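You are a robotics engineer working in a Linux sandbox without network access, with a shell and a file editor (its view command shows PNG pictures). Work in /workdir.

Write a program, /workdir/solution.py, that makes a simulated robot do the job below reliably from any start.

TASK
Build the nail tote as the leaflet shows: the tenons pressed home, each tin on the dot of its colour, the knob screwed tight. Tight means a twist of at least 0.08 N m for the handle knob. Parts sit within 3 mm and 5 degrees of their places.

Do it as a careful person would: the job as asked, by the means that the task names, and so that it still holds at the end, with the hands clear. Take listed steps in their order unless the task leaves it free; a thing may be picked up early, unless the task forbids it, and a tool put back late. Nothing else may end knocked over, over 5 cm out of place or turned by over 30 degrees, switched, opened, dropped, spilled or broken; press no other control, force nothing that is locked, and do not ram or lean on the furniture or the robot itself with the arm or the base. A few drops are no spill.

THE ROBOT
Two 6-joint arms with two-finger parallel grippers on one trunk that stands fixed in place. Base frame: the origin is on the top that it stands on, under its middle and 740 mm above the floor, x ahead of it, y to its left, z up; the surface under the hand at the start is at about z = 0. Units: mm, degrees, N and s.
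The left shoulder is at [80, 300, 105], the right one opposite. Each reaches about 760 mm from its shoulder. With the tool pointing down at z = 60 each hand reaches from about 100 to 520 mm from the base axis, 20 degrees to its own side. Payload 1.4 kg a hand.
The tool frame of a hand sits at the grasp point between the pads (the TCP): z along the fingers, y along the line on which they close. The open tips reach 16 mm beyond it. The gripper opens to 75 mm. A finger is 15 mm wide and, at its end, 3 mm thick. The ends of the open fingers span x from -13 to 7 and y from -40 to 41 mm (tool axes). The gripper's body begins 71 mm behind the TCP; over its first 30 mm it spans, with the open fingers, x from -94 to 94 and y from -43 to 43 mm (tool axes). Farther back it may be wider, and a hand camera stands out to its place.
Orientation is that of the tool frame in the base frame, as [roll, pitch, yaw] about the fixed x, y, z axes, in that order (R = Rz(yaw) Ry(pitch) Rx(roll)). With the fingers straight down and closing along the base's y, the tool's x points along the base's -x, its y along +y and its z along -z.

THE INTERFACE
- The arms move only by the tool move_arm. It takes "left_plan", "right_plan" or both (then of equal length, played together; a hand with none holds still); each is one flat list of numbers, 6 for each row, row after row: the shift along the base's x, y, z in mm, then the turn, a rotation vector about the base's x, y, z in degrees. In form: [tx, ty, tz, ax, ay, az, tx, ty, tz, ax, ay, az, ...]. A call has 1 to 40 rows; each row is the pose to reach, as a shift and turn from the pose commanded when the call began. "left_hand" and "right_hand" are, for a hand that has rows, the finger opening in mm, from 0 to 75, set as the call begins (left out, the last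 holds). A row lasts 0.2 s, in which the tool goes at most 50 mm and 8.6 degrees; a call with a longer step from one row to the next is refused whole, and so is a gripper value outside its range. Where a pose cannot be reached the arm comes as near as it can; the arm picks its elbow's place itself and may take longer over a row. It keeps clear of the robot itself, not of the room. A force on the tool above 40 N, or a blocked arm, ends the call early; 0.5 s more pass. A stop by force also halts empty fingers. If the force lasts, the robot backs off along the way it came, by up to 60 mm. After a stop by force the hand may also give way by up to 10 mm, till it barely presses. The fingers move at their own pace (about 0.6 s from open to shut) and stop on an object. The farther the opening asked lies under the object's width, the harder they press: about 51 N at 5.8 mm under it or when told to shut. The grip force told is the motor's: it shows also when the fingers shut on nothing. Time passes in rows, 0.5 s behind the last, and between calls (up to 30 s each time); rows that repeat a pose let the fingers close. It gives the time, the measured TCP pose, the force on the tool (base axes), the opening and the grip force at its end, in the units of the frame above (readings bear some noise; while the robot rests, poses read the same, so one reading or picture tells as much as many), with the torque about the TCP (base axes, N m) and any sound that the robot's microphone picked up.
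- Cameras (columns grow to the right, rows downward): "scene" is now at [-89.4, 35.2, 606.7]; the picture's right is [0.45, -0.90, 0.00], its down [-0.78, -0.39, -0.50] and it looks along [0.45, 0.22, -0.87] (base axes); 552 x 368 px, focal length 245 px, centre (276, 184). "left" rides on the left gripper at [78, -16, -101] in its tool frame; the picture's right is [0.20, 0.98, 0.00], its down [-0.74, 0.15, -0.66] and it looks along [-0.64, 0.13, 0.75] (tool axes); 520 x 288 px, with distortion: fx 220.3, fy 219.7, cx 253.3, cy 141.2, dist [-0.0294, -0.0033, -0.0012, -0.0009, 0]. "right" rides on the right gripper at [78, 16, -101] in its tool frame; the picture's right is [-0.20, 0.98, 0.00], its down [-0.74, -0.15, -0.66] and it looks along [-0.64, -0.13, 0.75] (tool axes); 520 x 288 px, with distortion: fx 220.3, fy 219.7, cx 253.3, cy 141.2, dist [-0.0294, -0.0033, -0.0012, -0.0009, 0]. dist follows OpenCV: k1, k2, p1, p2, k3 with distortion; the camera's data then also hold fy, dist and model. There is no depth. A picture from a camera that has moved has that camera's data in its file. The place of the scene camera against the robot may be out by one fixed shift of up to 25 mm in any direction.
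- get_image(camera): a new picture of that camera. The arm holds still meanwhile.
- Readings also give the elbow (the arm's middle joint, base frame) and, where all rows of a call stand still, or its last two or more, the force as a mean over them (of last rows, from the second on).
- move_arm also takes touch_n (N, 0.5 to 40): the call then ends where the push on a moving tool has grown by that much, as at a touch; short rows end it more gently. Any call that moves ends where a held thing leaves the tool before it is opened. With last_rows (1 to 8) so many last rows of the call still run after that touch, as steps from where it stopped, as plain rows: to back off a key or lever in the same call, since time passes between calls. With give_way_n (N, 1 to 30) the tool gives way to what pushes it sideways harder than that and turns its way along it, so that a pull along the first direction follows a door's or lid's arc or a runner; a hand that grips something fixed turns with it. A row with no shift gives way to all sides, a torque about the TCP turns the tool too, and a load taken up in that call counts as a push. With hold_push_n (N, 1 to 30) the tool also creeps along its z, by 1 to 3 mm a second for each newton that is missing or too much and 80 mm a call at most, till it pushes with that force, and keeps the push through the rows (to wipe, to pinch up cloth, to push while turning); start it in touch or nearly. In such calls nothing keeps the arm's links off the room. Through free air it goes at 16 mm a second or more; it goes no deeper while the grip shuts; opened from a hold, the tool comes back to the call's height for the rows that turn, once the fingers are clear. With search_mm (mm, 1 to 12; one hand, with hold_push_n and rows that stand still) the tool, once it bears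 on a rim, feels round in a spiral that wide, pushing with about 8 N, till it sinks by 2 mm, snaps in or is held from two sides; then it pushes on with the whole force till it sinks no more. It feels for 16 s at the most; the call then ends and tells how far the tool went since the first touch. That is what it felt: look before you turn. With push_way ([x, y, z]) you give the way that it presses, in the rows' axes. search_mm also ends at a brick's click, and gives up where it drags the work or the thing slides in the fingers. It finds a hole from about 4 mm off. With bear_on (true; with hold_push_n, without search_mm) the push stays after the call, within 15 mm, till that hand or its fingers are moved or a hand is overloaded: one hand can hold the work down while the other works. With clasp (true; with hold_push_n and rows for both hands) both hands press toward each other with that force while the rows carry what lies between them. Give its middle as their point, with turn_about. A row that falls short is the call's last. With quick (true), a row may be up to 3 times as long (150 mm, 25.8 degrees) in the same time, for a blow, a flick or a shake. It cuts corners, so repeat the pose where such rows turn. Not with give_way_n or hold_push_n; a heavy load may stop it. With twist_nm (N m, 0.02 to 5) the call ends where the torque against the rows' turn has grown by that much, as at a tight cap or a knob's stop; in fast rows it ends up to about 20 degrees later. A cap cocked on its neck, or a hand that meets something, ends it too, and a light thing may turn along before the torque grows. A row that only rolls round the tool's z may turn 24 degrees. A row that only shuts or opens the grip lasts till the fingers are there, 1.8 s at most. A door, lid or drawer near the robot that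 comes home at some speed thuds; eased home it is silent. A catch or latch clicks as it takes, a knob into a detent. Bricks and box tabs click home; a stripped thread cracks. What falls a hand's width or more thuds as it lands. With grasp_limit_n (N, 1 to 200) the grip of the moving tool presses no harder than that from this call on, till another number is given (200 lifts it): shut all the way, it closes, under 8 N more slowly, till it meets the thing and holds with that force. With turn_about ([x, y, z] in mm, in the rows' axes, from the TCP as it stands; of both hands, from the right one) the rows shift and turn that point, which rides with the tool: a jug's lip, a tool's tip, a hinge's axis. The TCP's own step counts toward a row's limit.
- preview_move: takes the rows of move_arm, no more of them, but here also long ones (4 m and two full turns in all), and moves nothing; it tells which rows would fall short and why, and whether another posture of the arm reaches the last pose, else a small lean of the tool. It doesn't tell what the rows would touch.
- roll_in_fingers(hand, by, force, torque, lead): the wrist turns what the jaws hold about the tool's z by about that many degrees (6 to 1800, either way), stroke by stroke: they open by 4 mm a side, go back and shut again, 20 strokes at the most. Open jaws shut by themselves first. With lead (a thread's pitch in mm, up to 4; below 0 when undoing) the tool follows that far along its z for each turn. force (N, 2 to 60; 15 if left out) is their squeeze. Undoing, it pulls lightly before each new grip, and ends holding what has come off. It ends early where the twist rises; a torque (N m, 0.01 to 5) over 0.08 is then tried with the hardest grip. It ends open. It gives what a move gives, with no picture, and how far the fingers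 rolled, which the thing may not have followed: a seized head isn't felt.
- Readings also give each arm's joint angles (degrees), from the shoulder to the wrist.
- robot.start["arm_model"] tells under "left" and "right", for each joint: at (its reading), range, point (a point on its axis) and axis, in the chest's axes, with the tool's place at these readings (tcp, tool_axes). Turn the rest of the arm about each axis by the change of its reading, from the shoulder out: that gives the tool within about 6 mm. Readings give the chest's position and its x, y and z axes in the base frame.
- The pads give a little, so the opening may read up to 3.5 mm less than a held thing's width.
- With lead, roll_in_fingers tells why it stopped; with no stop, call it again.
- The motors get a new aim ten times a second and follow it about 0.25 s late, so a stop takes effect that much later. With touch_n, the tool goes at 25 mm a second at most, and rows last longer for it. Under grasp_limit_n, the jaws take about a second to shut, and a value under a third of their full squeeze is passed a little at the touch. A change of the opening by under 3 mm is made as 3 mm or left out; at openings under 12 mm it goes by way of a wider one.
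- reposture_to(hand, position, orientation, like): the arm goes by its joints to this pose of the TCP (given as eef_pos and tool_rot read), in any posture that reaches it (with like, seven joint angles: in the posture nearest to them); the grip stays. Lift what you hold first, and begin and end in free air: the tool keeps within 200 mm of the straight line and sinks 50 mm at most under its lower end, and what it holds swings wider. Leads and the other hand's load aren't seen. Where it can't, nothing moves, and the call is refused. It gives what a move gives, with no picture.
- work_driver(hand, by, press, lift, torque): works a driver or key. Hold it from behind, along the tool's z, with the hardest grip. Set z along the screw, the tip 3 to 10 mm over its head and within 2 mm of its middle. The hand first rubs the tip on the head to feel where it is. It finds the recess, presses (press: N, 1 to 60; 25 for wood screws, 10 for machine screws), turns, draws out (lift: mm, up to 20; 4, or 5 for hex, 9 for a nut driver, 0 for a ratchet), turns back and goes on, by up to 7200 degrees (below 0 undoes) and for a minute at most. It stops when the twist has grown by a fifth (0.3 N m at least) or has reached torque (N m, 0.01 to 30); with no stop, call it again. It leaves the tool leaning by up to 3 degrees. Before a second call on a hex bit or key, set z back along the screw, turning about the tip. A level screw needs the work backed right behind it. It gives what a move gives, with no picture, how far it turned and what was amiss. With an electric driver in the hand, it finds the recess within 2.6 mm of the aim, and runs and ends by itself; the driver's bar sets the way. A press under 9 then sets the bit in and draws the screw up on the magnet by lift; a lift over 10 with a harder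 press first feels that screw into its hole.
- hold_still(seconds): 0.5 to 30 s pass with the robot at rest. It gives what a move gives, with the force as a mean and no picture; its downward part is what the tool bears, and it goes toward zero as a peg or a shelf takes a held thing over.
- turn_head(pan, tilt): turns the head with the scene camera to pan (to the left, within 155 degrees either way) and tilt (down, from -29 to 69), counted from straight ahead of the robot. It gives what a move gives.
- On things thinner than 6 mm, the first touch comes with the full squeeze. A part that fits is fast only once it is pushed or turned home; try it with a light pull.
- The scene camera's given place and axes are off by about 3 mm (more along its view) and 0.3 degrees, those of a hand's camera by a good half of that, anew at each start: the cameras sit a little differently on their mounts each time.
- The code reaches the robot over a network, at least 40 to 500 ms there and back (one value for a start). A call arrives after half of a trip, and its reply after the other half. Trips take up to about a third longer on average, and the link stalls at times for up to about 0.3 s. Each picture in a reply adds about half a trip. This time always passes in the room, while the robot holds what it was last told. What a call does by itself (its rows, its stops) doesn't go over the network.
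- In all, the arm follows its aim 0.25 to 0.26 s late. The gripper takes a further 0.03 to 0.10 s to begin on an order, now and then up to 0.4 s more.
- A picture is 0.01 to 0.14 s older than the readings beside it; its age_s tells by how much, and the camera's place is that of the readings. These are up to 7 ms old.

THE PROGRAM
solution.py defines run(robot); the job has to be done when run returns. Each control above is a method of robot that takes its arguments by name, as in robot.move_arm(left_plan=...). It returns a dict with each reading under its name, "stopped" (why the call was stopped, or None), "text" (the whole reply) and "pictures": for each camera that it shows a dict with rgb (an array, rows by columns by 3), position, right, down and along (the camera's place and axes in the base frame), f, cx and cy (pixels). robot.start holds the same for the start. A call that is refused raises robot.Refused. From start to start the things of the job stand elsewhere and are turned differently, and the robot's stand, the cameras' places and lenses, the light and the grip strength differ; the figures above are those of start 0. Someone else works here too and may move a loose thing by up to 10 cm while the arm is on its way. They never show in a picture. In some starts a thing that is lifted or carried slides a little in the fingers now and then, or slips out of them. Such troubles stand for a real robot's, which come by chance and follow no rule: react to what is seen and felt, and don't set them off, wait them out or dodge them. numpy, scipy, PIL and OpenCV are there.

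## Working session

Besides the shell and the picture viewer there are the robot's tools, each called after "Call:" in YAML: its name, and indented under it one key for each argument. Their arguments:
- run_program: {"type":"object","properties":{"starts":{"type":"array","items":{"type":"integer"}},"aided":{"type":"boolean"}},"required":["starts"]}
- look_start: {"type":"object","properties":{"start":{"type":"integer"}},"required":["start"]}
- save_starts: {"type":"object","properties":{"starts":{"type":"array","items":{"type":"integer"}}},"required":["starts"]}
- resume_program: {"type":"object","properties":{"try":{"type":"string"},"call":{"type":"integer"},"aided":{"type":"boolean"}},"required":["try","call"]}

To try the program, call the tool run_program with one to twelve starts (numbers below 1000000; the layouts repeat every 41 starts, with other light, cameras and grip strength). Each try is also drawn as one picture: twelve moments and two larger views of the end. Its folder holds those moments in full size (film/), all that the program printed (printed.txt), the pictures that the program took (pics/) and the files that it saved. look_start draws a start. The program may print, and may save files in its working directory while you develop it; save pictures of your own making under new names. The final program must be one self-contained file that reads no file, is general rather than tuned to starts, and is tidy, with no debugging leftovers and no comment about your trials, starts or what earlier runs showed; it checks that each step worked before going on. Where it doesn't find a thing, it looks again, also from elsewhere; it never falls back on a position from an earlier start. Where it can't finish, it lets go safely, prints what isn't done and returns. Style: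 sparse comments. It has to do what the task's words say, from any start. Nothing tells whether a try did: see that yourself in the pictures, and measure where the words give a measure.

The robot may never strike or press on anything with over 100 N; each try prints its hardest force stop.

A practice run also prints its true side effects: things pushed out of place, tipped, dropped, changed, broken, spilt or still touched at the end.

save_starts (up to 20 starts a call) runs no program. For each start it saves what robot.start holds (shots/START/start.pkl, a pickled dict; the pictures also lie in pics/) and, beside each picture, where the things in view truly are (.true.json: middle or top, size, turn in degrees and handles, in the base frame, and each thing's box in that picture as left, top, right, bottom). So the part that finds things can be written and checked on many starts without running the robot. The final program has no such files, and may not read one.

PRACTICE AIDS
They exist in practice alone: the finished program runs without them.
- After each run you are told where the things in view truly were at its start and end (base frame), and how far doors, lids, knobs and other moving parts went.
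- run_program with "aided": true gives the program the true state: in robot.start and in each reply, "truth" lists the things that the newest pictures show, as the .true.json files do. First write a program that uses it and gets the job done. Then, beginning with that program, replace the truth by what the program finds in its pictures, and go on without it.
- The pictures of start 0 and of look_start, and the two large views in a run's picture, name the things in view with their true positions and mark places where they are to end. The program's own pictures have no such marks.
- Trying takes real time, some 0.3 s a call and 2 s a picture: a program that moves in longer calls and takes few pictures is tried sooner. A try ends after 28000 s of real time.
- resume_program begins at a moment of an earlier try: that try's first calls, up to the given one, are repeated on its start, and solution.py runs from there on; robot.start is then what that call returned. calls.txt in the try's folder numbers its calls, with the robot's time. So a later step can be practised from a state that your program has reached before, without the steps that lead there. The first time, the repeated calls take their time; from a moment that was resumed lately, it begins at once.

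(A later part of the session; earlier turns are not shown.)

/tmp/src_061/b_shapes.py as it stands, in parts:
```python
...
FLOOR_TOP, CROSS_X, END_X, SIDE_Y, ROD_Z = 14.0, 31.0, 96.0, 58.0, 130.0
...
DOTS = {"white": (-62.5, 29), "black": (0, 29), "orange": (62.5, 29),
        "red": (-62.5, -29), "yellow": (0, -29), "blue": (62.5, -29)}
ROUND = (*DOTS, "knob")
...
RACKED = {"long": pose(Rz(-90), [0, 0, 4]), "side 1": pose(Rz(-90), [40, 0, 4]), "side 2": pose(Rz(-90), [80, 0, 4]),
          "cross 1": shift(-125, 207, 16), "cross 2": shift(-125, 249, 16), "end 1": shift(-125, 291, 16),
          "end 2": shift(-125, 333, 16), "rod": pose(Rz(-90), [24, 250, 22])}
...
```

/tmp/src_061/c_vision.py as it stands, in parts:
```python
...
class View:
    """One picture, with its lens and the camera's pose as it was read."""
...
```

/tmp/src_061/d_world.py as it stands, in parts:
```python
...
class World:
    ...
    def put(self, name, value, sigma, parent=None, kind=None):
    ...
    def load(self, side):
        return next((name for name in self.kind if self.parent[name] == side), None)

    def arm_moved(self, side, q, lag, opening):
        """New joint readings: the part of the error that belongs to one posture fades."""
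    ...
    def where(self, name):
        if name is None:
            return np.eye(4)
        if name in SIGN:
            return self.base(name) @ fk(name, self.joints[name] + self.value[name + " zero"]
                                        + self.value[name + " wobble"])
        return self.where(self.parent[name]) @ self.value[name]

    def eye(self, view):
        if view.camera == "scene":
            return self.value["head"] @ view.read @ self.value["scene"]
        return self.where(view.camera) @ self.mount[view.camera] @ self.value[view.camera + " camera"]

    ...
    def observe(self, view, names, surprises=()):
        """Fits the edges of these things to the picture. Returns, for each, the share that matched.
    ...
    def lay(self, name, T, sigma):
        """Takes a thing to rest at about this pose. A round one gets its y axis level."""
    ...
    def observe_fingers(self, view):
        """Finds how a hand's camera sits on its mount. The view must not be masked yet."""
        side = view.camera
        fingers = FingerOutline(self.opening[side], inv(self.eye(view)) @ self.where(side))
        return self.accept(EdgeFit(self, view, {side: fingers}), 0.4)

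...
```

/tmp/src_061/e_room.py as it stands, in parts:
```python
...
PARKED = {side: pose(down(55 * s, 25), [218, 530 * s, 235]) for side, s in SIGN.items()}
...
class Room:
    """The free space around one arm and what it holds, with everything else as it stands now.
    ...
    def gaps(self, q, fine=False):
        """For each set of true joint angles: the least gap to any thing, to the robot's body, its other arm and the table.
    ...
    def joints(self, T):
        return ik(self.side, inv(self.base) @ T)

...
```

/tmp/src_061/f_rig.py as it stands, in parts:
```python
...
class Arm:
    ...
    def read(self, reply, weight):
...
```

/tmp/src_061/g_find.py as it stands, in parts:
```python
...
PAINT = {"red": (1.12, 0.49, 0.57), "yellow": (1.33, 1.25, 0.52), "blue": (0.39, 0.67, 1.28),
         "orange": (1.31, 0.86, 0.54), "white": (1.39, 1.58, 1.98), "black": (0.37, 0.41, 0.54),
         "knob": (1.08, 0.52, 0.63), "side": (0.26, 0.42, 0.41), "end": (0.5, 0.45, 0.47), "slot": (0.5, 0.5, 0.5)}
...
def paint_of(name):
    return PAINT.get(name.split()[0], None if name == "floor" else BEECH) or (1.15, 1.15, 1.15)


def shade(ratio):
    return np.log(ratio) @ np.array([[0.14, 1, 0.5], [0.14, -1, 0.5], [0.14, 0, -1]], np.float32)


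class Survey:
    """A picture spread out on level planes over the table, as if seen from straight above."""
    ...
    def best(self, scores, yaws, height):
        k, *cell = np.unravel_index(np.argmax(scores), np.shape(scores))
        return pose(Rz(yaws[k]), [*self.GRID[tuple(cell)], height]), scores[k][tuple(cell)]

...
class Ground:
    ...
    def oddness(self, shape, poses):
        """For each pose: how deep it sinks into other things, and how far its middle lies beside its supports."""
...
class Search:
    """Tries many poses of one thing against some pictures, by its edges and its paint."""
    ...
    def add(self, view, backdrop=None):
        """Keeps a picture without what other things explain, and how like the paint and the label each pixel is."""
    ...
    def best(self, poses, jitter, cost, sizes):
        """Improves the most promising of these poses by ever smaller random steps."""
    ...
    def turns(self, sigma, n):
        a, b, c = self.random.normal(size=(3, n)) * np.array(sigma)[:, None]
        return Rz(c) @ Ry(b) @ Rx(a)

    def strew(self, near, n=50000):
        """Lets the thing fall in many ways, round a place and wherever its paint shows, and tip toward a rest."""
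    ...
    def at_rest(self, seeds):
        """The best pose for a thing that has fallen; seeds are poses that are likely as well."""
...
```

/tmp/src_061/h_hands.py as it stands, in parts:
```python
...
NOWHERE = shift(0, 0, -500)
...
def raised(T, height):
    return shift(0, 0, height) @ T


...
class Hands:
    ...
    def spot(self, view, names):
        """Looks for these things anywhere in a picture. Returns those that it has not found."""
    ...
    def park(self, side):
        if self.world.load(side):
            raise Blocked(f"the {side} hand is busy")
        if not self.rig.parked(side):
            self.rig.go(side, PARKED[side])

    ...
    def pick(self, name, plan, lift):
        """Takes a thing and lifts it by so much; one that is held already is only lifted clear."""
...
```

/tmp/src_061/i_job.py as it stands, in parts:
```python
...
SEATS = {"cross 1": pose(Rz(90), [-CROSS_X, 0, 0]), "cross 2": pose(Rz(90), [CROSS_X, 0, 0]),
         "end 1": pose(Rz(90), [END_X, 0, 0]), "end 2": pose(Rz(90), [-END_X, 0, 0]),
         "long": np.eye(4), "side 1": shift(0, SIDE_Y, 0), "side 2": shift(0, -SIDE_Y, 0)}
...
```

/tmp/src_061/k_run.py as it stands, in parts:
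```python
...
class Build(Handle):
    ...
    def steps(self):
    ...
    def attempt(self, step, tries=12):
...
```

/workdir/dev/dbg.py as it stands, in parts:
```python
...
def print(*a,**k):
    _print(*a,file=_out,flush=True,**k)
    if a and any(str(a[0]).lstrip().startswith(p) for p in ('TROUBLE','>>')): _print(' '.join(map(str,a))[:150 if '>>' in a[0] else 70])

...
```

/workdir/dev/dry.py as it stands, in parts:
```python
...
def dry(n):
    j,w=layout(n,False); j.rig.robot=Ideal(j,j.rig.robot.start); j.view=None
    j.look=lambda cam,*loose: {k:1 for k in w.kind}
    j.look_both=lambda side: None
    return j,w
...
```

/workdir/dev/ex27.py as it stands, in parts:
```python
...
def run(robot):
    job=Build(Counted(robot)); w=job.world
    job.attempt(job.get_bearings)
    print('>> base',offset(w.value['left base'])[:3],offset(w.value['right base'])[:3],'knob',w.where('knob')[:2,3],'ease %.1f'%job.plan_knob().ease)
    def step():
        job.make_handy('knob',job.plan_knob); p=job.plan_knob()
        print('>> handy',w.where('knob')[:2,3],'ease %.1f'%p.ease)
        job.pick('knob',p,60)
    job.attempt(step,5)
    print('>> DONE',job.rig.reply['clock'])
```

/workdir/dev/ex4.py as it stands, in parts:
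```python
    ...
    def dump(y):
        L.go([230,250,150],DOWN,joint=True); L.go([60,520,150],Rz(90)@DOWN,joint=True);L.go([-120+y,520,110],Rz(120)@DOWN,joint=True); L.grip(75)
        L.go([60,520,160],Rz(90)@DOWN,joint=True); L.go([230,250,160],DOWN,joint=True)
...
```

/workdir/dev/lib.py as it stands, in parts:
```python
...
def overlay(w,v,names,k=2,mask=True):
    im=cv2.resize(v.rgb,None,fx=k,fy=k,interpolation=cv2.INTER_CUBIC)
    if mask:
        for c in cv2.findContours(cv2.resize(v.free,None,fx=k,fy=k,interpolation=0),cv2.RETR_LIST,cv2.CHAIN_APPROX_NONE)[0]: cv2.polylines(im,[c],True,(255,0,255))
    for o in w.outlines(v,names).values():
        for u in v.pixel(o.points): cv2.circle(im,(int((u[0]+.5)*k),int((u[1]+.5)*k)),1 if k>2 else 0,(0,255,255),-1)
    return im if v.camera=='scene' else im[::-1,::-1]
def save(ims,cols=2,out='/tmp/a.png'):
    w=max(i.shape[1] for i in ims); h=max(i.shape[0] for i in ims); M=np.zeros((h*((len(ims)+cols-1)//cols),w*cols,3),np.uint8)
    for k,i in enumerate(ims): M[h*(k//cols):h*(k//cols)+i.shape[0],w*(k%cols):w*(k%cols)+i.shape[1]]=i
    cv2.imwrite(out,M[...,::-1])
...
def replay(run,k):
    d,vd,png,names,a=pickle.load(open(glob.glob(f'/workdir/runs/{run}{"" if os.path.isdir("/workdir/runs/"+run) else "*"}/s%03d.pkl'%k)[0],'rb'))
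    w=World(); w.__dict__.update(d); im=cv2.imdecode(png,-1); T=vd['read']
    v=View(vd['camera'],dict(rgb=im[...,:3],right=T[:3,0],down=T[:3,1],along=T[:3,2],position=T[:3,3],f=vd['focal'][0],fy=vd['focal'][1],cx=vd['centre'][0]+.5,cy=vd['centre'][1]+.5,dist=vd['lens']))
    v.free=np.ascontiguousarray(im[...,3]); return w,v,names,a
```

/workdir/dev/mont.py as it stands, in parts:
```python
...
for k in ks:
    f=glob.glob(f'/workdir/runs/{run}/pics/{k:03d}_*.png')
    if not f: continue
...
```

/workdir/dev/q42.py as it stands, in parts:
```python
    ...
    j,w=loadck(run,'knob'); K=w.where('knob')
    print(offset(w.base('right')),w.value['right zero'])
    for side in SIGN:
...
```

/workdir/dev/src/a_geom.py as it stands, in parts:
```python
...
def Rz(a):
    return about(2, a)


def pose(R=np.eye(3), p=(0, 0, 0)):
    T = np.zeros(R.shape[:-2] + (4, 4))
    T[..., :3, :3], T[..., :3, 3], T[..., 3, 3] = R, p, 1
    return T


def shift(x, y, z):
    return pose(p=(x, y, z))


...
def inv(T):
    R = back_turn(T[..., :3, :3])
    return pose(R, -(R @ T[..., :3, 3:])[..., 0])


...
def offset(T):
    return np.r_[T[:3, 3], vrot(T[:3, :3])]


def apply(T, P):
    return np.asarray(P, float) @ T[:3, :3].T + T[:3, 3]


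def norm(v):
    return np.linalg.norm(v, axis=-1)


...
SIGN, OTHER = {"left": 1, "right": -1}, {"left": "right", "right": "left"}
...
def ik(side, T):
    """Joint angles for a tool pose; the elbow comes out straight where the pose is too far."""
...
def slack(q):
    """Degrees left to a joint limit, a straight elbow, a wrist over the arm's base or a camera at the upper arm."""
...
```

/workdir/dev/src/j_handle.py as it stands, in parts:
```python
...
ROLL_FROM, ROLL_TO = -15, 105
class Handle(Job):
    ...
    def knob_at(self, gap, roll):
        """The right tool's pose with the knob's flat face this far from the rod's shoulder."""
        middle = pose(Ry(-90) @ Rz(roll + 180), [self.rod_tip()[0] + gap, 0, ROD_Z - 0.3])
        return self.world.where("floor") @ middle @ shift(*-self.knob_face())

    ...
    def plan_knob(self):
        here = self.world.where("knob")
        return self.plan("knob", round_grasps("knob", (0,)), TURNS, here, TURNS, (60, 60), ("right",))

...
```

View /tmp/a.jpg

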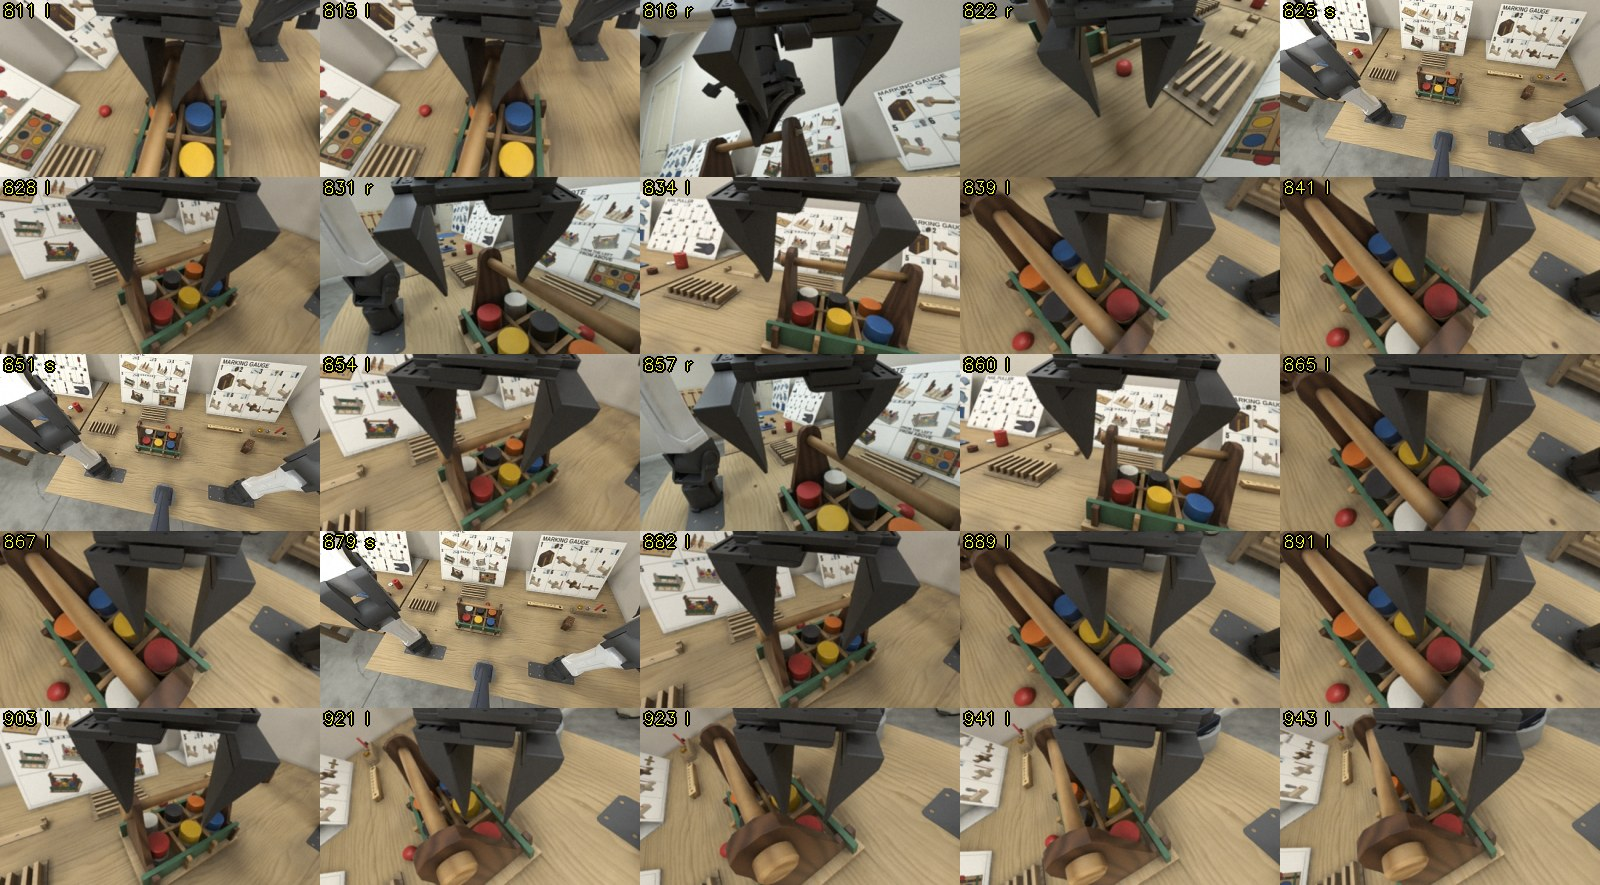

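```bash
cd /workdir/dev; sed -n 1,200p src/d_world.py; cat q8.py
```

```text
# ---------------------------------------------------------------- what is known

class World:
    """A Kalman filter over the poses of all things and the errors of arms and cameras.

    Each node has six unknowns. A thing's pose is kept in the frame of its parent: the table (None),
    the floor of the tote, or the hand that holds it.
    """

    PLAY = np.array([0.2, 0.05, 0.0, 0.04, 0.13, 0.15])
    WOBBLE = np.array([0.15, 0.12, 0.12, 0.15, 0.2, 0.2])

    def __init__(self):
        self.index, self.P = {}, np.zeros((0, 0))
        self.value, self.parent, self.kind = {}, {}, {}
        self.joints, self.opening, self.mount, self.tone = {}, {}, {}, {}
        self.shunned, self.body, self.daring = {side: [] for side in SIGN}, dict(BODY), 0
        self.put("head", np.eye(4), [11, 11, 11, 0, 0, 0])
        self.put("scene", np.eye(4), [2, 2, 4, 0.35, 0.35, 0.35])
        for side in SIGN:
            self.put(side + " base", np.eye(4), [14, 8, 3, 0.9, 0.9, 0.5])
            self.put(side + " camera", np.eye(4), [1.3, 1.3, 2.3, 0.15, 0.15, 0.15])
            self.put(side + " zero", np.zeros(6), [0.8, 0.8, 1.2, 2.8, 1.8, 1.8])
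            self.put(side + " wobble", np.zeros(6), self.WOBBLE)

    def put(self, name, value, sigma, parent=None, kind=None):
        if name not in self.index:
            self.index[name] = slice(len(self.P), len(self.P) + 6)
            self.P = np.pad(self.P, (0, 6))
        i = self.index[name]
        self.P[i], self.P[:, i] = 0, 0
        self.value[name], self.parent[name] = value, parent
        self.doubt(name, sigma)
        if kind:
            self.kind[name] = kind

    def doubt(self, name, sigma):
        i = self.index[name]
        self.P[i, i] += np.diag(np.square(sigma)) + 1e-6 * np.eye(6)

    def doubt_in_hand(self, name, sigma):
        """Adds doubt along and about the axes of the tool that holds the thing."""
        i, T = self.index[name], self.value[name]
        A = np.array([offset(inv(T) @ nudge(0.01 * e) @ T) / 0.01 for e in np.eye(6)]).T * sigma
        self.P[i, i] += A @ A.T

    def solids(self):
        things = [(name, SHAPES[kind], self.where(name)) for name, kind in self.kind.items()]
        return things + [(name, solid, self.where("racks") @ T) for name, solid, T in FIXTURES if "racks" in self.index]

    def load(self, side):
        return next((name for name in self.kind if self.parent[name] == side), None)

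    def arm_moved(self, side, q, lag, opening):
        """New joint readings: the part of the error that belongs to one posture fades."""
        joints = q + sag(side, q) - self.PLAY * np.tanh(3 * lag)
        if side in self.joints:
            moved = abs(joints - self.joints[side])
            keep = np.exp(-np.minimum(moved, 0.5) / 2 - moved.max() / 25)
            i = self.index[side + " wobble"]
            self.P[i] *= keep[:, None]
            self.P[:, i] *= keep
            self.doubt(side + " wobble", self.WOBBLE * np.sqrt(1 - keep ** 2))
            self.value[side + " wobble"] = self.value[side + " wobble"] * keep
        self.joints[side], self.opening[side] = joints, opening

    def base(self, side):
        at = shift(*arm_base(side))
        return at @ self.value[side + " base"] @ inv(at)

    def where(self, name):
        if name is None:
            return np.eye(4)
        if name in SIGN:
            return self.base(name) @ fk(name, self.joints[name] + self.value[name + " zero"]
                                        + self.value[name + " wobble"])
        return self.where(self.parent[name]) @ self.value[name]

    def eye(self, view):
        if view.camera == "scene":
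            return self.value["head"] @ view.read @ self.value["scene"]
        return self.where(view.camera) @ self.mount[view.camera] @ self.value[view.camera + " camera"]

    def chain(self, name):
        if name in SIGN:
            return [name + " base", name + " zero", name + " wobble"]
        return [name] + self.chain(self.parent[name]) if name else []

    def correct(self, name, d):
        v = self.value[name]
        self.value[name] = v + d if v.ndim == 1 else v @ nudge(d)

    def slope(self, nodes, function):
        """How a pose, given by function, shifts and turns for each unknown."""
        A, back = np.zeros((6, len(self.P))), inv(function())
        for name in set(nodes):
            kept = self.value[name]
            for k in range(6):
                self.correct(name, np.eye(6)[k] * 0.01)
                A[:, self.index[name].start + k] = offset(function() @ back) / 0.01
                self.value[name] = kept
        return A

    def outlines(self, view, names):
        back = inv(self.eye(view))
        blockers = [(solid, back @ T) for _, solid, T in self.solids()]
        outlines = {name: Outline(view, SHAPES[self.kind[name]], back @ self.where(name), blockers) for name in names}
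        return {name: outline for name, outline in outlines.items() if outline.weight.sum() > 6}

    def observe(self, view, names, surprises=()):
        """Fits the edges of these things to the picture. Returns, for each, the share that matched.

        A surprise is a thing that may have moved more than the filter expects; it has to earn its place.
        """
        seen = self.outlines(view, names)
        if not seen:
            return {}
        calm, fits = self.P, [EdgeFit(self, view, seen)]
        for name in surprises:
            moved = [k for k in seen if name in self.chain(k)]
            if moved:
                self.P = calm.copy()
                self.unsettle(name, 5.0)
                fits.append(EdgeFit(self, view, seen))
                fits[-1].score -= 5 + 0.04 * sum(seen[k].weight.sum() for k in moved)
        self.P = calm
        shares = self.accept(max(fits, key=lambda fit: fit.score), 0.3)
        tote = {name: seen[name].weight.sum() for name in self.family("floor") if name in seen}
        if sum(tote.values()) > 100:
            shares["tote"] = sum(shares.get(name, 0) * weight for name, weight in tote.items()) / sum(tote.values())
        return shares

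    def family(self, name):
        """A thing and all that it carries."""
        return [other for other in self.kind if name in self.chain(other)]

    def weigh(self, name, poses, views):
        """Tries other poses for a thing on some views and takes one that fits far better. Returns how far it went."""
        start, parent, best = self.where(name), self.parent[name], (-np.inf, None)
        for T in [start, *poses]:
            trial, score = copy.deepcopy(self), 10 * (T is start)
            trial.put(name, inv(self.where(parent)) @ T, np.zeros(6), parent)
            trial.unsettle(name, 3.0)
            for view in views:
                seen = trial.outlines(view, self.family(name))
                if seen:
                    fit = EdgeFit(trial, view, seen)
                    score += fit.score - 0.25 * fit.weight.sum()
                    trial.accept(fit, 0.3)
            best = max(best, (score, self if T is start else trial), key=lambda b: b[0])
        self.value, self.P = best[1].value, best[1].P
        return self.distance(name, start)

    def distance(self, name, T):
        """How far any corner of a thing is from where it would be at pose T."""
        corners = SHAPES[self.kind[name]].corners
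        return norm(apply(T, corners) - apply(self.where(name), corners)).max()

    def pushes(self, view, name):
        """The few poses on the table, round a thing's own, at which its edges and those it carries match best."""
        start, found = self.value[name], []
        steps = np.array([[x, y, 0] for x in range(-120, 121, 5) for y in range(-120, 121, 5)], float)
        for yaw in range(-70, 71, 5):
            self.value[name] = start @ pose(Rz(yaw))
            outlines = self.outlines(view, self.family(name)).values()
            if outlines:
                P, ahead, weight = (np.concatenate([getattr(o, k) for o in outlines]) for k in ("points", "ahead", "weight"))
                i = np.searchsorted(np.cumsum(weight), np.linspace(0, weight.sum() - 0.01, 300))
                normal = unit(view.pixel(ahead[i]) - view.pixel(P[i]))[:, ::-1] * [-1, 1]
                match = view.edginess(view.pixel(P[i] + (steps @ self.eye(view)[:3, :3])[:, None]), normal, 1.0).mean(1)
                found.append((match.max(), shift(*steps[match.argmax()]) @ self.value[name]))
        self.value[name] = start
        return [T for _, T in sorted(found, key=lambda f: -f[0])[:5]]

    def unsettle(self, name, size):
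        """A held thing may slide between the pads, any other on the table."""
        if self.parent[name] in SIGN:
            self.doubt_in_hand(name, size * np.array([1, 0.03, 1, 0.08, 0.8, 0.08]))
        elif self.upright(name):
            self.doubt(name, size * np.array([1, 1, 0, 0, 0, 0.5]))
        else:
            self.doubt(name, size * np.array([1, 1, 1, 0.4, 0.4, 0.4]))

    def upright(self, name):
        return self.where(name)[2, 2] > 0.995

    def lay(self, name, T, sigma):
        """Takes a thing to rest at about this pose. A round one gets its y axis level."""
        shape, rest = SHAPES[self.kind[name]], RESTS[self.kind[name]][0]
        if isinstance(shape, Lathe):
            axis = (T @ shape.frame)[:3, 2]
            T = pose(Rz(heading(axis)) @ Ry(heading(np.array([axis[2], norm(axis[:2])]))), T[:3, 3]) @ shape.back
        if T[2, 2] > 0.997 and abs(T[2, 3] - rest[2, 3]) < 3:
            self.put(name, pose(Rz(heading(T[:, 0])), [*T[:2, 3], 0]) @ rest, [sigma, sigma, 0.1, 0.1, 0.1, sigma / 2])
        else:
            self.put(name, T, [sigma] * 3 + [sigma / 2] * 3)

    def observe_fingers(self, view):
        """Finds how a hand's camera sits on its mount. The view must not be masked yet."""
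        side = view.camera
from off import *
import sys
class R: pass
def layout(n,built=True):
    r=R(); r.start=pickle.load(open(f'../shots/{n}/start.pkl','rb')); j=Build(r); w=j.world
    for s in SIGN: j.rig.view(s,r.start['pictures'][s],False)
    tr={t['name']:t for f in glob.glob(f'../shots/{n}/pics/*.true.json') for t in json.load(open(f))['things']}
    s=[1]*6
    for k,t in tr.items():
        c=np.array(t['centre'])
        if k=='tote floor': w.put('floor',pose(Rz(t['yaw']),c+[0,0,7]),s,kind='floor')
        elif k=='long divider':
            w.put('racks',shift(c[0],c[1],0),s)
            for m,T in RACKED.items(): w.put(m,T,s,'racks',m.split()[0])
        elif k.endswith('nail tin'): w.put(k.split()[0],pose(p=c-[0,0,29]),s,kind='tin')
        elif k=='handle knob': w.put('knob',pose(p=c-[0,0,11]),s,kind='knob')
    for k in DOTS:
        if k not in w.kind: w.put(k,shift(250,-200,0),s,kind='tin')
    if built:
        place=j.work_place()
        for k in j.in_the_way(place): w.value[k]=next(j.free_spots(k,place,0))[0]
        w.value['floor']=place
    return j,w
def show(p): return '%s%4.1f/%2.0f'%(p.side and p.side[0],p.ease,np.degrees(np.arccos(-p.grasp.G[2,2])) if p.grasp else 0)
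if __name__=='__main__':
  for n in map(int,sys.argv[1:]):
    j,w=layout(n); out='%2d K%s F%s'%(n,w.value['racks'][:2,3],w.value['floor'][:2,3]); t0=time.time()
    for k in SEATS:
        p=j.plan_panel(k); out+=' '+show(p) if p.ease<7 else ''; w.put(k,SEATS[k],[1]*6,'floor')
    out+=' |'
    for k in DOTS:
        out+=' '+k[:3]+' '+show(j.plan_tin(k)); w.put(k,shift(*DOTS[k],0),[1]*6,'floor')
    p=j.plan("rod", rod_grasps((-36, 180), (-25, 180)), LEANS, w.where("floor") @ shift(ROD_HALFWAY, 0, ROD_Z), LEANS, (40, 0), ("left",))
    print(out,'| rod',show(p),'knob',show(j.plan_knob()),'%.0fs'%(time.time()-t0))
```

```bash
cd /workdir/dev; export OMP_NUM_THREADS=1; cat > q83.py <<'E'
from dry import *
j,w=dry(0); j.park('left'); j.park('right'); j.backdrop=True
for t,step in list(j.steps())[1:-1]: j.attempt(step)
j.pick('knob',j.plan_knob(),60)
pickle.dump((w.__dict__,j.plans),open('/tmp/st83.pkl','wb'))
print(offset(w.where('left')))
for yaw in (-90,):
  for y in (45,70,85,100):
    for x in (205,215,225,235,250,270):
        w.value['floor']=pose(Rz(yaw),[x,y,14]); room=Room(w,'right'); out=''
        for roll in (ROLL_TO,45,ROLL_FROM):
            for gap in (40,0):
                q=room.joints(j.knob_at(gap,roll)); out+=' | %.0f %.0f'%(room.slack(q),room.gaps(q[None])[1,0])
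        print(x,y,out,room.joints(j.knob_at(40,ROLL_TO)).round())
E
python3 q83.py; grep -h "set \|CK knob" ../runs/061_start271/log.txt | tail -1; grep -A8 "CK knob" ../runs/061_start271/log.txt | cut -c1-200; python3 - <<'E'
from lib import *
w,v,_,_=replay('061_start271',182); print(offset(w.where('floor')),offset(w.value['right base']),w.value['right zero'],offset(w.value['head']))
E
```

```text
[209.99  39.11 177.41 114.1  114.15  24.23]
205 45  | 3 8 | 4 16 | 3 14 | 6 21 | 1 -9 | 2 -2 [  5.   1. 172. -83.   5. 105.]
215 45  | 3 18 | 5 25 | 3 22 | 8 29 | 2 -3 | 3 4 [  5.   3. 170. -83.   5. 105.]
225 45  | 2 28 | 6 35 | 3 31 | 10 38 | 3 4 | 5 11 [  4.   5. 168. -83.   4. 105.]
235 45  | 2 38 | 6 44 | 2 40 | 12 46 | 4 12 | 6 18 [  4.   6. 166. -82.   4. 105.]
250 45  | 2 52 | 7 58 | 2 53 | 12 59 | 3 24 | 9 30 [  4.   9. 162. -81.   4. 105.]
270 45  | 2 72 | 9 78 | 2 72 | 11 77 | 3 40 | 12 46 [  4.  12. 158. -80.   4. 105.]
205 70  | 3 12 | 5 24 | 6 17 | 8 29 | 2 -6 | 4 6 [ 12.   2. 172. -83.  12. 105.]
215 70  | 5 21 | 6 33 | 7 26 | 10 37 | 3 1 | 5 12 [ 12.   4. 169. -83.  12. 105.]
225 70  | 5 31 | 6 42 | 9 34 | 12 45 | 4 8 | 6 19 [ 11.   5. 167. -83.  11. 105.]
235 70  | 6 41 | 7 51 | 9 43 | 13 53 | 6 15 | 8 26 [ 11.   7. 165. -82.  11. 105.]
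250 70  | 7 55 | 8 65 | 9 56 | 16 66 | 8 27 | 10 37 [ 10.   9. 162. -81.  10. 105.]
270 70  | 7 75 | 9 84 | 8 74 | 17 83 | 10 43 | 14 53 [  9.  12. 157. -80.   9. 105.]
205 85  | 4 16 | 5 30 | 6 21 | 9 35 | 2 -2 | 5 12 [ 17.   2. 171. -83.  17. 105.]
215 85  | 5 25 | 6 39 | 8 29 | 11 43 | 3 4 | 6 18 [ 16.   4. 169. -83.  16. 105.]
225 85  | 6 35 | 6 48 | 10 38 | 13 51 | 5 11 | 8 25 [ 15.   6. 166. -82.  15. 105.]
235 85  | 6 44 | 7 57 | 12 46 | 15 59 | 6 18 | 9 32 [ 15.   8. 164. -82.  15. 105.]
250 85  | 7 58 | 8 71 | 12 59 | 18 71 | 9 30 | 11 43 [ 14.  10. 161. -81.  14. 105.]
270 85  | 9 78 | 10 89 | 11 77 | 20 87 | 12 46 | 15 59 [ 13.  13. 157. -79.  13. 105.]
205 100  | 5 20 | 6 38 | 7 25 | 11 41 | 3 2 | 6 19 [ 21.   3. 170. -83.  21. 105.]
215 100  | 5 30 | 6 46 | 9 33 | 13 49 | 4 9 | 8 25 [ 20.   5. 168. -83.  20. 105.]
225 100  | 6 39 | 7 55 | 11 42 | 14 57 | 6 15 | 9 32 [ 19.   7. 165. -82.  19. 105.]
235 100  | 6 48 | 8 64 | 13 50 | 16 65 | 7 23 | 11 39 [ 18.   8. 163. -82.  18. 105.]
250 100  | 7 62 | 9 77 | 16 63 | 19 77 | 10 34 | 13 50 [ 17.  11. 160. -81.  17. 105.]
270 100  | 9 81 | 10 94 | 14 80 | 23 92 | 13 50 | 16 65 [ 16.  13. 156. -79.  16. 105.]
== CK knob call 651 pic 182 t 1312.3
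== CK knob call 651 pic 182 t 1312.3
  grip right 38 37.8 0.1
  grip right 50 49.8 0.1
  roomiest 38 r-3/5 r-3/5 r-3/3 r-3/4 r3/4 r-3/5 r-3/5 r-3/3 r-3/2 r-3/4 r-3/4 r-3/4 r-3/3 r-3/5 r-3/4 r3/3 r-3/5 r-3/2 r-3/2 r-3/4 r-3/3 r-3/2 r-3/2 r-3/2 r-3/3 r-3/1 r-3/3 r-3/1 r-3/1 r-3/2 r-3/1 r-
  aside knob right 4.2 [ -1.8  -0.8  19.  176.5  35.1   0. ] [ 240. -140.    0.    0.    0. -165.]
  make way left
  !! preview right hand would fall short: row 7, 8 (row 7: the arm would meet the robot's body; short by 15.0 mm and 2.0 degrees; another posture of the arm reaches the last pose)
  TROUBLE the right arm cannot stand there 182 [('fit_knob', 2662), ('start_knob', 2669), ('make_handy', 2166), ('move_aside', 2151)]
  see 183 s floor 0.68 long 0.48 side1 0.65 side2 0.72 cross1 0.71 cross2 0.68 end1 0.70 end2 0.73 rod 0.56 white 0.53 black 0.60 orange 0.74 red 0.68 yellow 0.68 blue 0.63 tote 0.66
[253.35  86.1   14.05   0.    -0.02 -91.85] [-7.52  4.36 -1.28  0.12 -1.27 -0.07] [-0.19  0.58  0.29  2.13 -0.15 -0.15] [-7.67  1.83  7.86  0.    0.   -0.  ]
```

Call:
save_starts:
  starts: [31,36,40]

```text
shots/31: start.pkl, pics/000_scene.true.json, pics/000_right.true.json, pics/000_left.true.json
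shots/36: start.pkl, pics/000_scene.true.json, pics/000_right.true.json, pics/000_left.true.json
shots/40: start.pkl, pics/000_scene.true.json, pics/000_right.true.json, pics/000_left.true.json
```

```bash
cd /workdir/runs; for s in 31 36 40; do ls 062_start$s/pics/*.png | sed 's/.*\///;s/.png//;s/eft//;s/ight//;s/cene//' | sort -n | awk -F_ '$1<34 || ($1>660 && $1<695)' | tr '\n' ' '; echo; done; sed -n 1,75p ../dev/src/c_vision.py
```

```text
000_l 000_r 000_s 007_s 010_l 012_l 018_r 020_r 024_s 027_r 029_r 664_l 668_l 670_l 672_l 675_r 677_r 679_l 681_l 
000_l 000_r 000_s 007_s 010_l 012_l 017_r 019_r 023_s 026_r 028_r 663_l 667_l 669_l 671_l 676_l 684_l 687_r 689_r 
000_l 000_r 000_s 007_s 010_l 012_l 017_r 019_r 023_s 026_r 028_r 661_s 666_r 671_l 676_r 680_l 684_r 687_l 689_l 
# ---------------------------------------------------------------- pictures

class View:
    """One picture, with its lens and the camera's pose as it was read."""

    def __init__(self, camera, picture):
        self.camera, self.rgb = camera, np.ascontiguousarray(picture["rgb"])
        self.height, self.width = self.rgb.shape[:2]
        u, _, v = np.linalg.svd(np.array([picture[k] for k in ("right", "down", "along")], float).T)
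        self.read = pose(u @ v, picture["position"])
        self.focal = np.array([picture["f"], picture.get("fy", picture["f"])], float)
        self.centre = np.array([picture["cx"], picture["cy"]]) - 0.5
        self.lens = np.array(picture.get("dist", np.zeros(5)), float)
        self.image = self.rgb.astype(np.float32)
        self.image *= np.clip(150 / max(np.percentile(self.image.max(2), 60), 1), 0.8, 2.5)
        self.free = np.zeros((self.height, self.width), np.uint8)
        self.free[3:-3, 3:-3] = 1
        self.slopes = {}

    def pixel(self, P):
        xy = P[..., :2] / np.maximum(P[..., 2:], 1.0)
        x, y = xy[..., 0], xy[..., 1]
        k1, k2, p1, p2 = self.lens[:4]
        r = np.minimum(x * x + y * y, 2.6)
        gain = 1 + r * (k1 + r * k2)
        bent = [x * gain + 2 * p1 * x * y + p2 * (r + 2 * x * x), y * gain + 2 * p2 * x * y + p1 * (r + 2 * y * y)]
        return np.stack(bent, -1) * self.focal + self.centre

    def ray(self, uv):
        uv = np.asarray(uv, float)
        P = np.concatenate([(uv - self.centre) / self.focal, np.ones(uv.shape[:-1] + (1,))], -1)
        for _ in range(5):
            P[..., :2] += (uv - self.pixel(P)) / self.focal
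        return P

    @staticmethod
    def sample(image, uv):
        n = uv.size // 2
        grid = np.resize(uv.astype(np.float32), (n // 100 + 1, 100, 2))
        out = cv2.remap(image, grid, None, cv2.INTER_LINEAR, borderMode=cv2.BORDER_CONSTANT)
        return out.reshape(-1, *image.shape[2:])[:n].reshape(uv.shape[:-1] + image.shape[2:])

    def mask(self, P):
        """Leaves out what lies behind the hull of these points, given in the camera's axes."""
        if P[:, 2].max() > 15:
            uv = self.pixel(np.maximum(P, [-np.inf, -np.inf, 15]))
            hull = cv2.convexHull(np.round(np.clip(uv, -3000, 3000)).astype(np.int32))
            cv2.fillConvexPoly(self.free, hull, 0)
            cv2.polylines(self.free, [hull], True, 0, 7)

    def edges(self, uv, normal, reach):
        """Places and strengths of the colour steps along each normal."""
        s = np.arange(-reach - 1, reach + 1.01, 0.5)
        line = uv[:, None] + normal[:, None] * s[:, None]
        across = normal[:, None, ::-1] * [-1, 1]
        profile = sum(self.sample(self.image, line + k * across) for k in (-1, 0, 1)) / 3
        step = norm(profile[:, 2:] - profile[:, :-2])
        a, b, c = step[:, :-2], step[:, 1:-1], step[:, 2:]
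        peak = (b > a) & (b >= c) & (b > 7)
        place = s[2:-2] + peak * 0.25 * (a - c) / np.minimum(a - 2 * b + c, -1e-6)
        return place, peak * np.minimum(b / 35, 1)

    def edginess(self, uv, normal, blur):
        """From 0 to 1: how plainly an edge with this normal runs near each pixel."""
        if blur not in self.slopes:
            smooth = cv2.GaussianBlur(self.image, (0, 0), 0.7)
            gx, gy = (cv2.Sobel(smooth, cv2.CV_32F, k, 1 - k) / 8 for k in (1, 0))
            xx, xy, yy = (gx * gx).sum(2), (gx * gy).sum(2), (gy * gy).sum(2)
            field = np.dstack([xx - yy, 2 * xy]) / (xx + yy + 150)[..., None] * self.free[..., None]
            self.slopes[blur] = cv2.GaussianBlur(field, (0, 0), blur)
        f = self.sample(self.slopes[blur], uv)
        nx, ny = normal[..., 0], normal[..., 1]
        return f[..., 0] * (nx * nx - ny * ny) + f[..., 1] * 2 * nx * ny
```

```bash
cd /workdir/dev; export OMP_NUM_THREADS=1; cat > redo.py <<'E'
"""rebuilds a filter state from the pictures of an unaided run"""
from lib import *
class R: pass
def pic(run,k):
    f=glob.glob(f'/workdir/runs/{run}/pics/{k:03d}_*.png')[0]; d=json.load(open(f.replace('.png','.json'))); d['rgb']=cv2.imread(f)[...,::-1].copy(); return f.split('_')[-1][:-4],d
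def view(j,run,k,opening=75):
    cam,d=pic(run,k); w=j.world
    for s in SIGN:
        arm=j.rig.arms[s]; T=View(cam,d).read@inv(w.mount[s]) if s==cam else PARKED[s]
        arm.pose=T; arm.q=ik(s,T); arm.opening=opening if s==cam else 75; w.arm_moved(s,arm.q,np.zeros(6),arm.opening)
    return j.rig.view(cam,d)
def begin(n,run,cal):
    r=R(); r.start=pickle.load(open(f'../shots/{n}/start.pkl','rb')); j=Build(r); w=j.world; P=r.start['pictures']
    for s in SIGN: w.observe_fingers(j.rig.view(s,P[s],False))
    miss=j.spot(j.rig.view('scene',P['scene']),['floor','racks',*ROUND]); miss=j.spot(view(j,run,cal[0]),miss); print('missing',miss)
    for k in cal[1:]:
        v=view(j,run,k); s=w.observe(v,list(w.kind)); Survey(w,v); print(k,round(s.get('floor',0),2),end='; ')
    j.backdrop=v,{name:inv(w.eye(v))@w.where(name) for name in w.kind}
    return j,w
def built(j,run,start_floor,end_floor,ks,rod=False):
    w=j.world; d=w.where('floor')[:2,3]-start_floor
    w.put('floor',pose(Rz(end_floor[2]),[*(end_floor[:2]+d),14]),[3,3,.1,.1,.1,1])
    for n,T in SEATS.items(): w.put(n,T,[.2]*6,'floor')
    for n in DOTS: w.put(n,shift(*DOTS[n],0),[1,1,.1,.1,.1,0],'floor')
    if rod: w.put('rod',shift(1,0,ROD_Z),[1,.3,.3,0,.1,.1],'floor')
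    for k in ks: print(k,round(w.observe(view(j,run,k),[n for n in w.kind if w.parent[n] or n=='floor']).get('tote',0),2),end='; ')
    print()
if __name__=='__main__':
    j,w=begin(31,'062_start31',[7,10,12,18,20,24]); built(j,'062_start31',[238,66],np.array([252,60,-90]),[695,670,672,675,677]); pickle.dump((w.__dict__,j.backdrop),open('/tmp/w31.pkl','wb'))
    j,w=begin(36,'062_start36',[7,10,12,17,19,23]); built(j,'062_start36',[296,169],np.array([271,66,-93]),[825,828,831,834],True); pickle.dump((w.__dict__,j.backdrop),open('/tmp/w36.pkl','wb'))
    j,w=begin(40,'062_start40',[7,10,12,17,19,23]); built(j,'062_start40',[276,184],np.array([236,84,-91]),[886,712,714,717,719],True); pickle.dump((w.__dict__,j.backdrop),open('/tmp/w40.pkl','wb'))
    print(offset(w.where('floor')),offset(w.value['right base']),w.value['right zero'])
E
python3 redo.py
```

```text
missing []
10 0.75; 12 0.74; 18 0.6; 20 0.73; 24 0.88; 695 0.7; 670 0.5; 672 0.52; 675 0.47; 677 0.46; 
missing []
10 0.71; 12 0.74; 17 0.75; 19 0.79; 23 0.88; 825 0.67; 828 0.43; 831 0.55; 834 0.47; 
missing []
10 0.78; 12 0.78; 17 0.75; 19 0.86; 23 0.93; 886 0.66; 712 0.47; 714 0.47; 717 0.58; 719 0.58; 
[239.61  87.44  13.98  -0.09  -0.06 -91.35] [18.63  2.06 -0.72 -1.2  -0.53  0.13] [ 0.34 -0.03 -0.41  3.72  1.97  1.42]
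```

```bash
cd /workdir/dev; export OMP_NUM_THREADS=1; cat > q84.py <<'E'
from redo import *
def load(n):
    r=R(); r.start=pickle.load(open(f'../shots/{n}/start.pkl','rb')); j=Build(r); d,j.backdrop=pickle.load(open(f'/tmp/w{n}.pkl','rb')); j.world.__dict__.update(d); return j,j.world
def trial(n,name,near,seeds,ks,show=None):
    j,w=load(n); run=f'062_start{n}'; w.put(name,NOWHERE,np.zeros(6)); S=Search(w,name); ims=[]
    seeds=seeds(w)
    for i,k in enumerate(ks):
        t0=time.time(); w.put(name,NOWHERE,np.zeros(6)); v=view(j,run,k,50 if k==822 else 75); w.observe(v,[m for m in w.kind if m!=name and (w.parent[m] or m=='floor')])
        S.add(v,j.backdrop if name in RACKED and v.camera=='scene' else None)
        if i==0 or score<.12: S.strew(near)
        T,score=S.at_rest(np.array(seeds)); seeds=seeds+[T]; w.lay(name,T,3); ims.append(overlay(w,v,[name],1,False)[:288,:520]); share=w.observe(v,[name]).get(name,0)
        F=T@pose(Rz(180)); 
        print(k,'%.2f share %.2f'%(score,share),apply(T,S.shape.corners.mean(0)).round(),T[:3,0].round(2) if name=='rod' else T[:3,2].round(2),S.score(np.array([T,F]),1.0,200).round(3),'%.0fs'%(time.time()-t0),flush=True)
    if show: save(ims,3,show)
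if __name__=='__main__':
  if sys.argv[1]=='31':
    j,w=load(31); T=w.where('racks')@RACKED['rod']; print(offset(T))
    trial(31,'rod',T[:3,3]+[0,0,20],lambda w:[raised(T,30),T],[696,698,701,705,708,712,716],'/tmp/a.png')
  if sys.argv[1]=='36':
    j,w=load(36); T=w.where('knob'); print(offset(T))
    trial(36,'knob',T[:3,3],lambda w:[T],[826,828,831,834])
    trial(36,'knob',T[:3,3],lambda w:[T],[822,826,828,831,834],'/tmp/b.png')
E
sed -i '1a import sys' redo.py; (python3 q84.py 31 > /tmp/31.txt 2>&1 & python3 q84.py 36; wait); cat /tmp/31.txt
```

```text
[447.61 -16.64   0.03   0.01  -0.    -0.  ]
826 0.58 share 0.35 [223. 137.  84.] [0. 0. 1.] [0.75 0.74] 7s
828 0.66 share 0.00 [221. 143.  82.] [0. 0. 1.] [0.83 0.83] 8s
831 0.60 share 0.00 [221. 139.  82.] [0. 0. 1.] [0.76 0.76] 11s
834 0.55 share 0.00 [220. 138.  82.] [0. 0. 1.] [0.72 0.73] 15s
822 1.00 share 0.63 [375.  41.  12.] [ 0.4  -0.29  0.87] [1.04 1.05] 6s
826 0.78 share 0.00 [373.  44.  10.] [0. 0. 1.] [0.79 0.8 ] 9s
828 0.56 share 0.54 [373.  43.  10.] [0. 0. 1.] [0.58 0.58] 11s
831 0.57 share 0.53 [373.  43.  11.] [0. 0. 1.] [0.58 0.58] 15s
834 0.49 share 0.00 [221. 136.  82.] [0. 0. 1.] [0.66 0.65] 17s
[410.68 291.25  21.79  -0.04  -0.04 -90.17]
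696 0.37 share 0.50 [410. 299.  31.] [ 0.03 -1.   -0.02] [0.37 0.31] 13s
698 0.44 share 0.00 [406. 295.  33.] [-0.02 -1.   -0.02] [0.44 0.33] 21s
701 0.39 share 0.00 [419. 308.  11.] [ 0.03 -1.   -0.03] [0.39 0.32] 32s
705 0.37 share 0.31 [419. 307.  11.] [ 0.03 -1.   -0.03] [0.37 0.3 ] 43s
708 0.37 share 0.00 [413. 292.  23.] [0.   1.   0.02] [0.36 0.31] 52s
712 0.37 share 0.00 [413. 291.  23.] [-0.01  1.    0.02] [0.36 0.31] 61s
716 0.36 share 0.00 [413. 291.  23.] [0.   1.   0.02] [0.35 0.31] 71s
```

View /tmp/a.png

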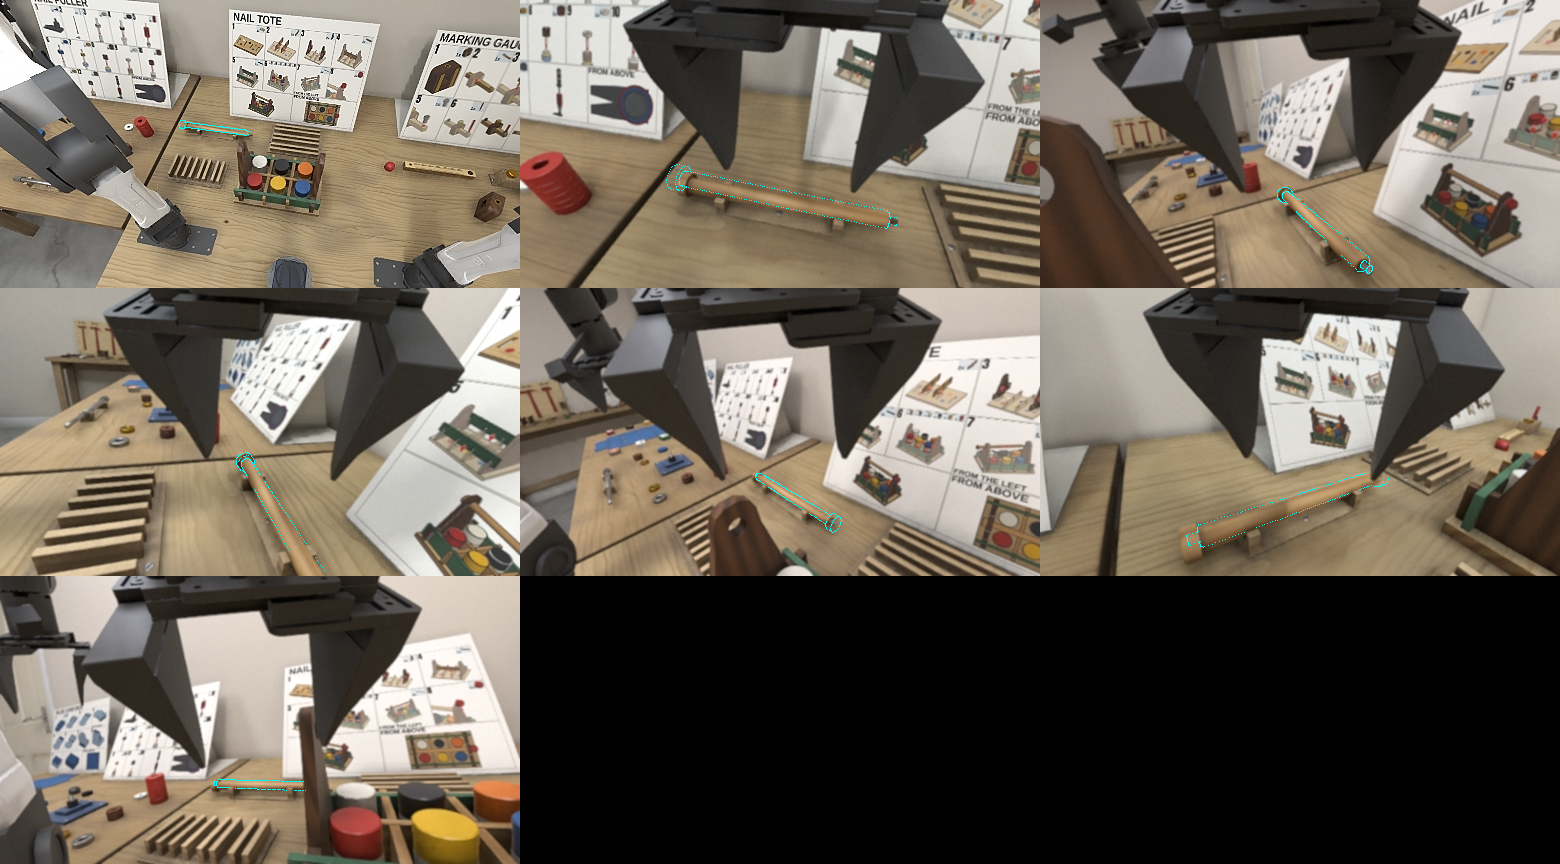

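```bash
cd /workdir/dev; export OMP_NUM_THREADS=1; cat > q85.py <<'E'
from q84 import *
j,w=load(31); T0=w.where('racks')@RACKED['rod']; name='rod'; run='062_start31'
w.put(name,NOWHERE,np.zeros(6)); S=Search(w,name)
for k in [696,698,701,705,708,712,716]:
    v=view(j,run,k); w.observe(v,[m for m in w.kind if m!=name and (w.parent[m] or m=='floor')]); S.add(v,j.backdrop if v.camera=='scene' else None)
    if k==696: S.strew(T0[:3,3],2000)
    def jitter(poses,size):
        n=len(poses); return poses@pose(S.turns([0,1.5*size,1.5*size],n),S.random.normal(size=(n,3))*[8,4,4]*size)
    out=[]
    for T in (T0,T0@pose(Rz(180))):
        A,s=S.best(np.r_[[T],jitter(np.repeat([T],1000,0),1)],jitter,lambda p:0,(.4,.2,.1)); out+=[round(s,3),A[:3,3].round(),np.ravel(S.ground.oddness(S.shape,A[None])).round(1)]
    print(k,*out,flush=True)
print(len(S.shape.bulk),np.sort(S.shape.bulk[:,0]).round())
names=[*PAINT,'cross','floor']
for a in names: print(a,[(b,round(float(norm(shade(paint_of(a))-shade(paint_of(b)))),2)) for b in names if b!=a and norm(shade(paint_of(a))-shade(paint_of(b)))<.45])
E
python3 q85.py
```

```text
696 0.371 [407. 295.  34.] [0.  4.4] 0.368 [402. 293.  20.] [0. 0.]
698 0.424 [407. 294.  32.] [0.  1.5] 0.399 [409. 286.  30.] [0.  5.3]
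701 0.38 [407. 295.  32.] [0.  1.1] 0.381 [415. 293.  22.] [0. 0.]
705 0.361 [416. 309.  16.] [0. 0.] 0.366 [415. 293.  22.] [0. 0.]
708 0.357 [417. 307.  18.] [0. 0.] 0.372 [416. 293.  21.] [0. 0.]
712 0.346 [419. 308.  16.] [0. 0.] 0.365 [414. 289.  24.] [0. 0.]
716 0.334 [419. 308.  16.] [0. 0.] 0.357 [413. 289.  24.] [0. 0.]
61 [-113. -113. -113. -113. -113. -113. -112. -107. -103. -102.  -97.  -96.  -87.  -82.  -78.  -77.  -72.  -67.  -62.  -61.  -57.  -52.  -47.  -43.  -42.  -32.  -27.  -26.  -22.  -17.  -12.   -9.   -2.
    3.    8.    9.   13.   18.   26.   28.   33.   38.   43.   43.   48.   58.   61.   63.   68.   73.   78.   78.   88.   93.   96.   98.  102.  103.  104.  110.  113.]
red [('knob', 0.13)]
yellow [('orange', 0.43)]
blue []
orange [('yellow', 0.43)]
white [('cross', 0.41), ('floor', 0.35)]
black [('side', 0.4), ('end', 0.4), ('slot', 0.35)]
knob [('red', 0.13)]
side [('black', 0.4)]
end [('black', 0.4), ('slot', 0.11), ('cross', 0.36), ('floor', 0.39)]
slot [('black', 0.35), ('end', 0.11), ('cross', 0.33), ('floor', 0.35)]
cross [('white', 0.41), ('end', 0.36), ('slot', 0.33), ('floor', 0.06)]
floor [('white', 0.35), ('end', 0.39), ('slot', 0.35), ('cross', 0.06)]
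```

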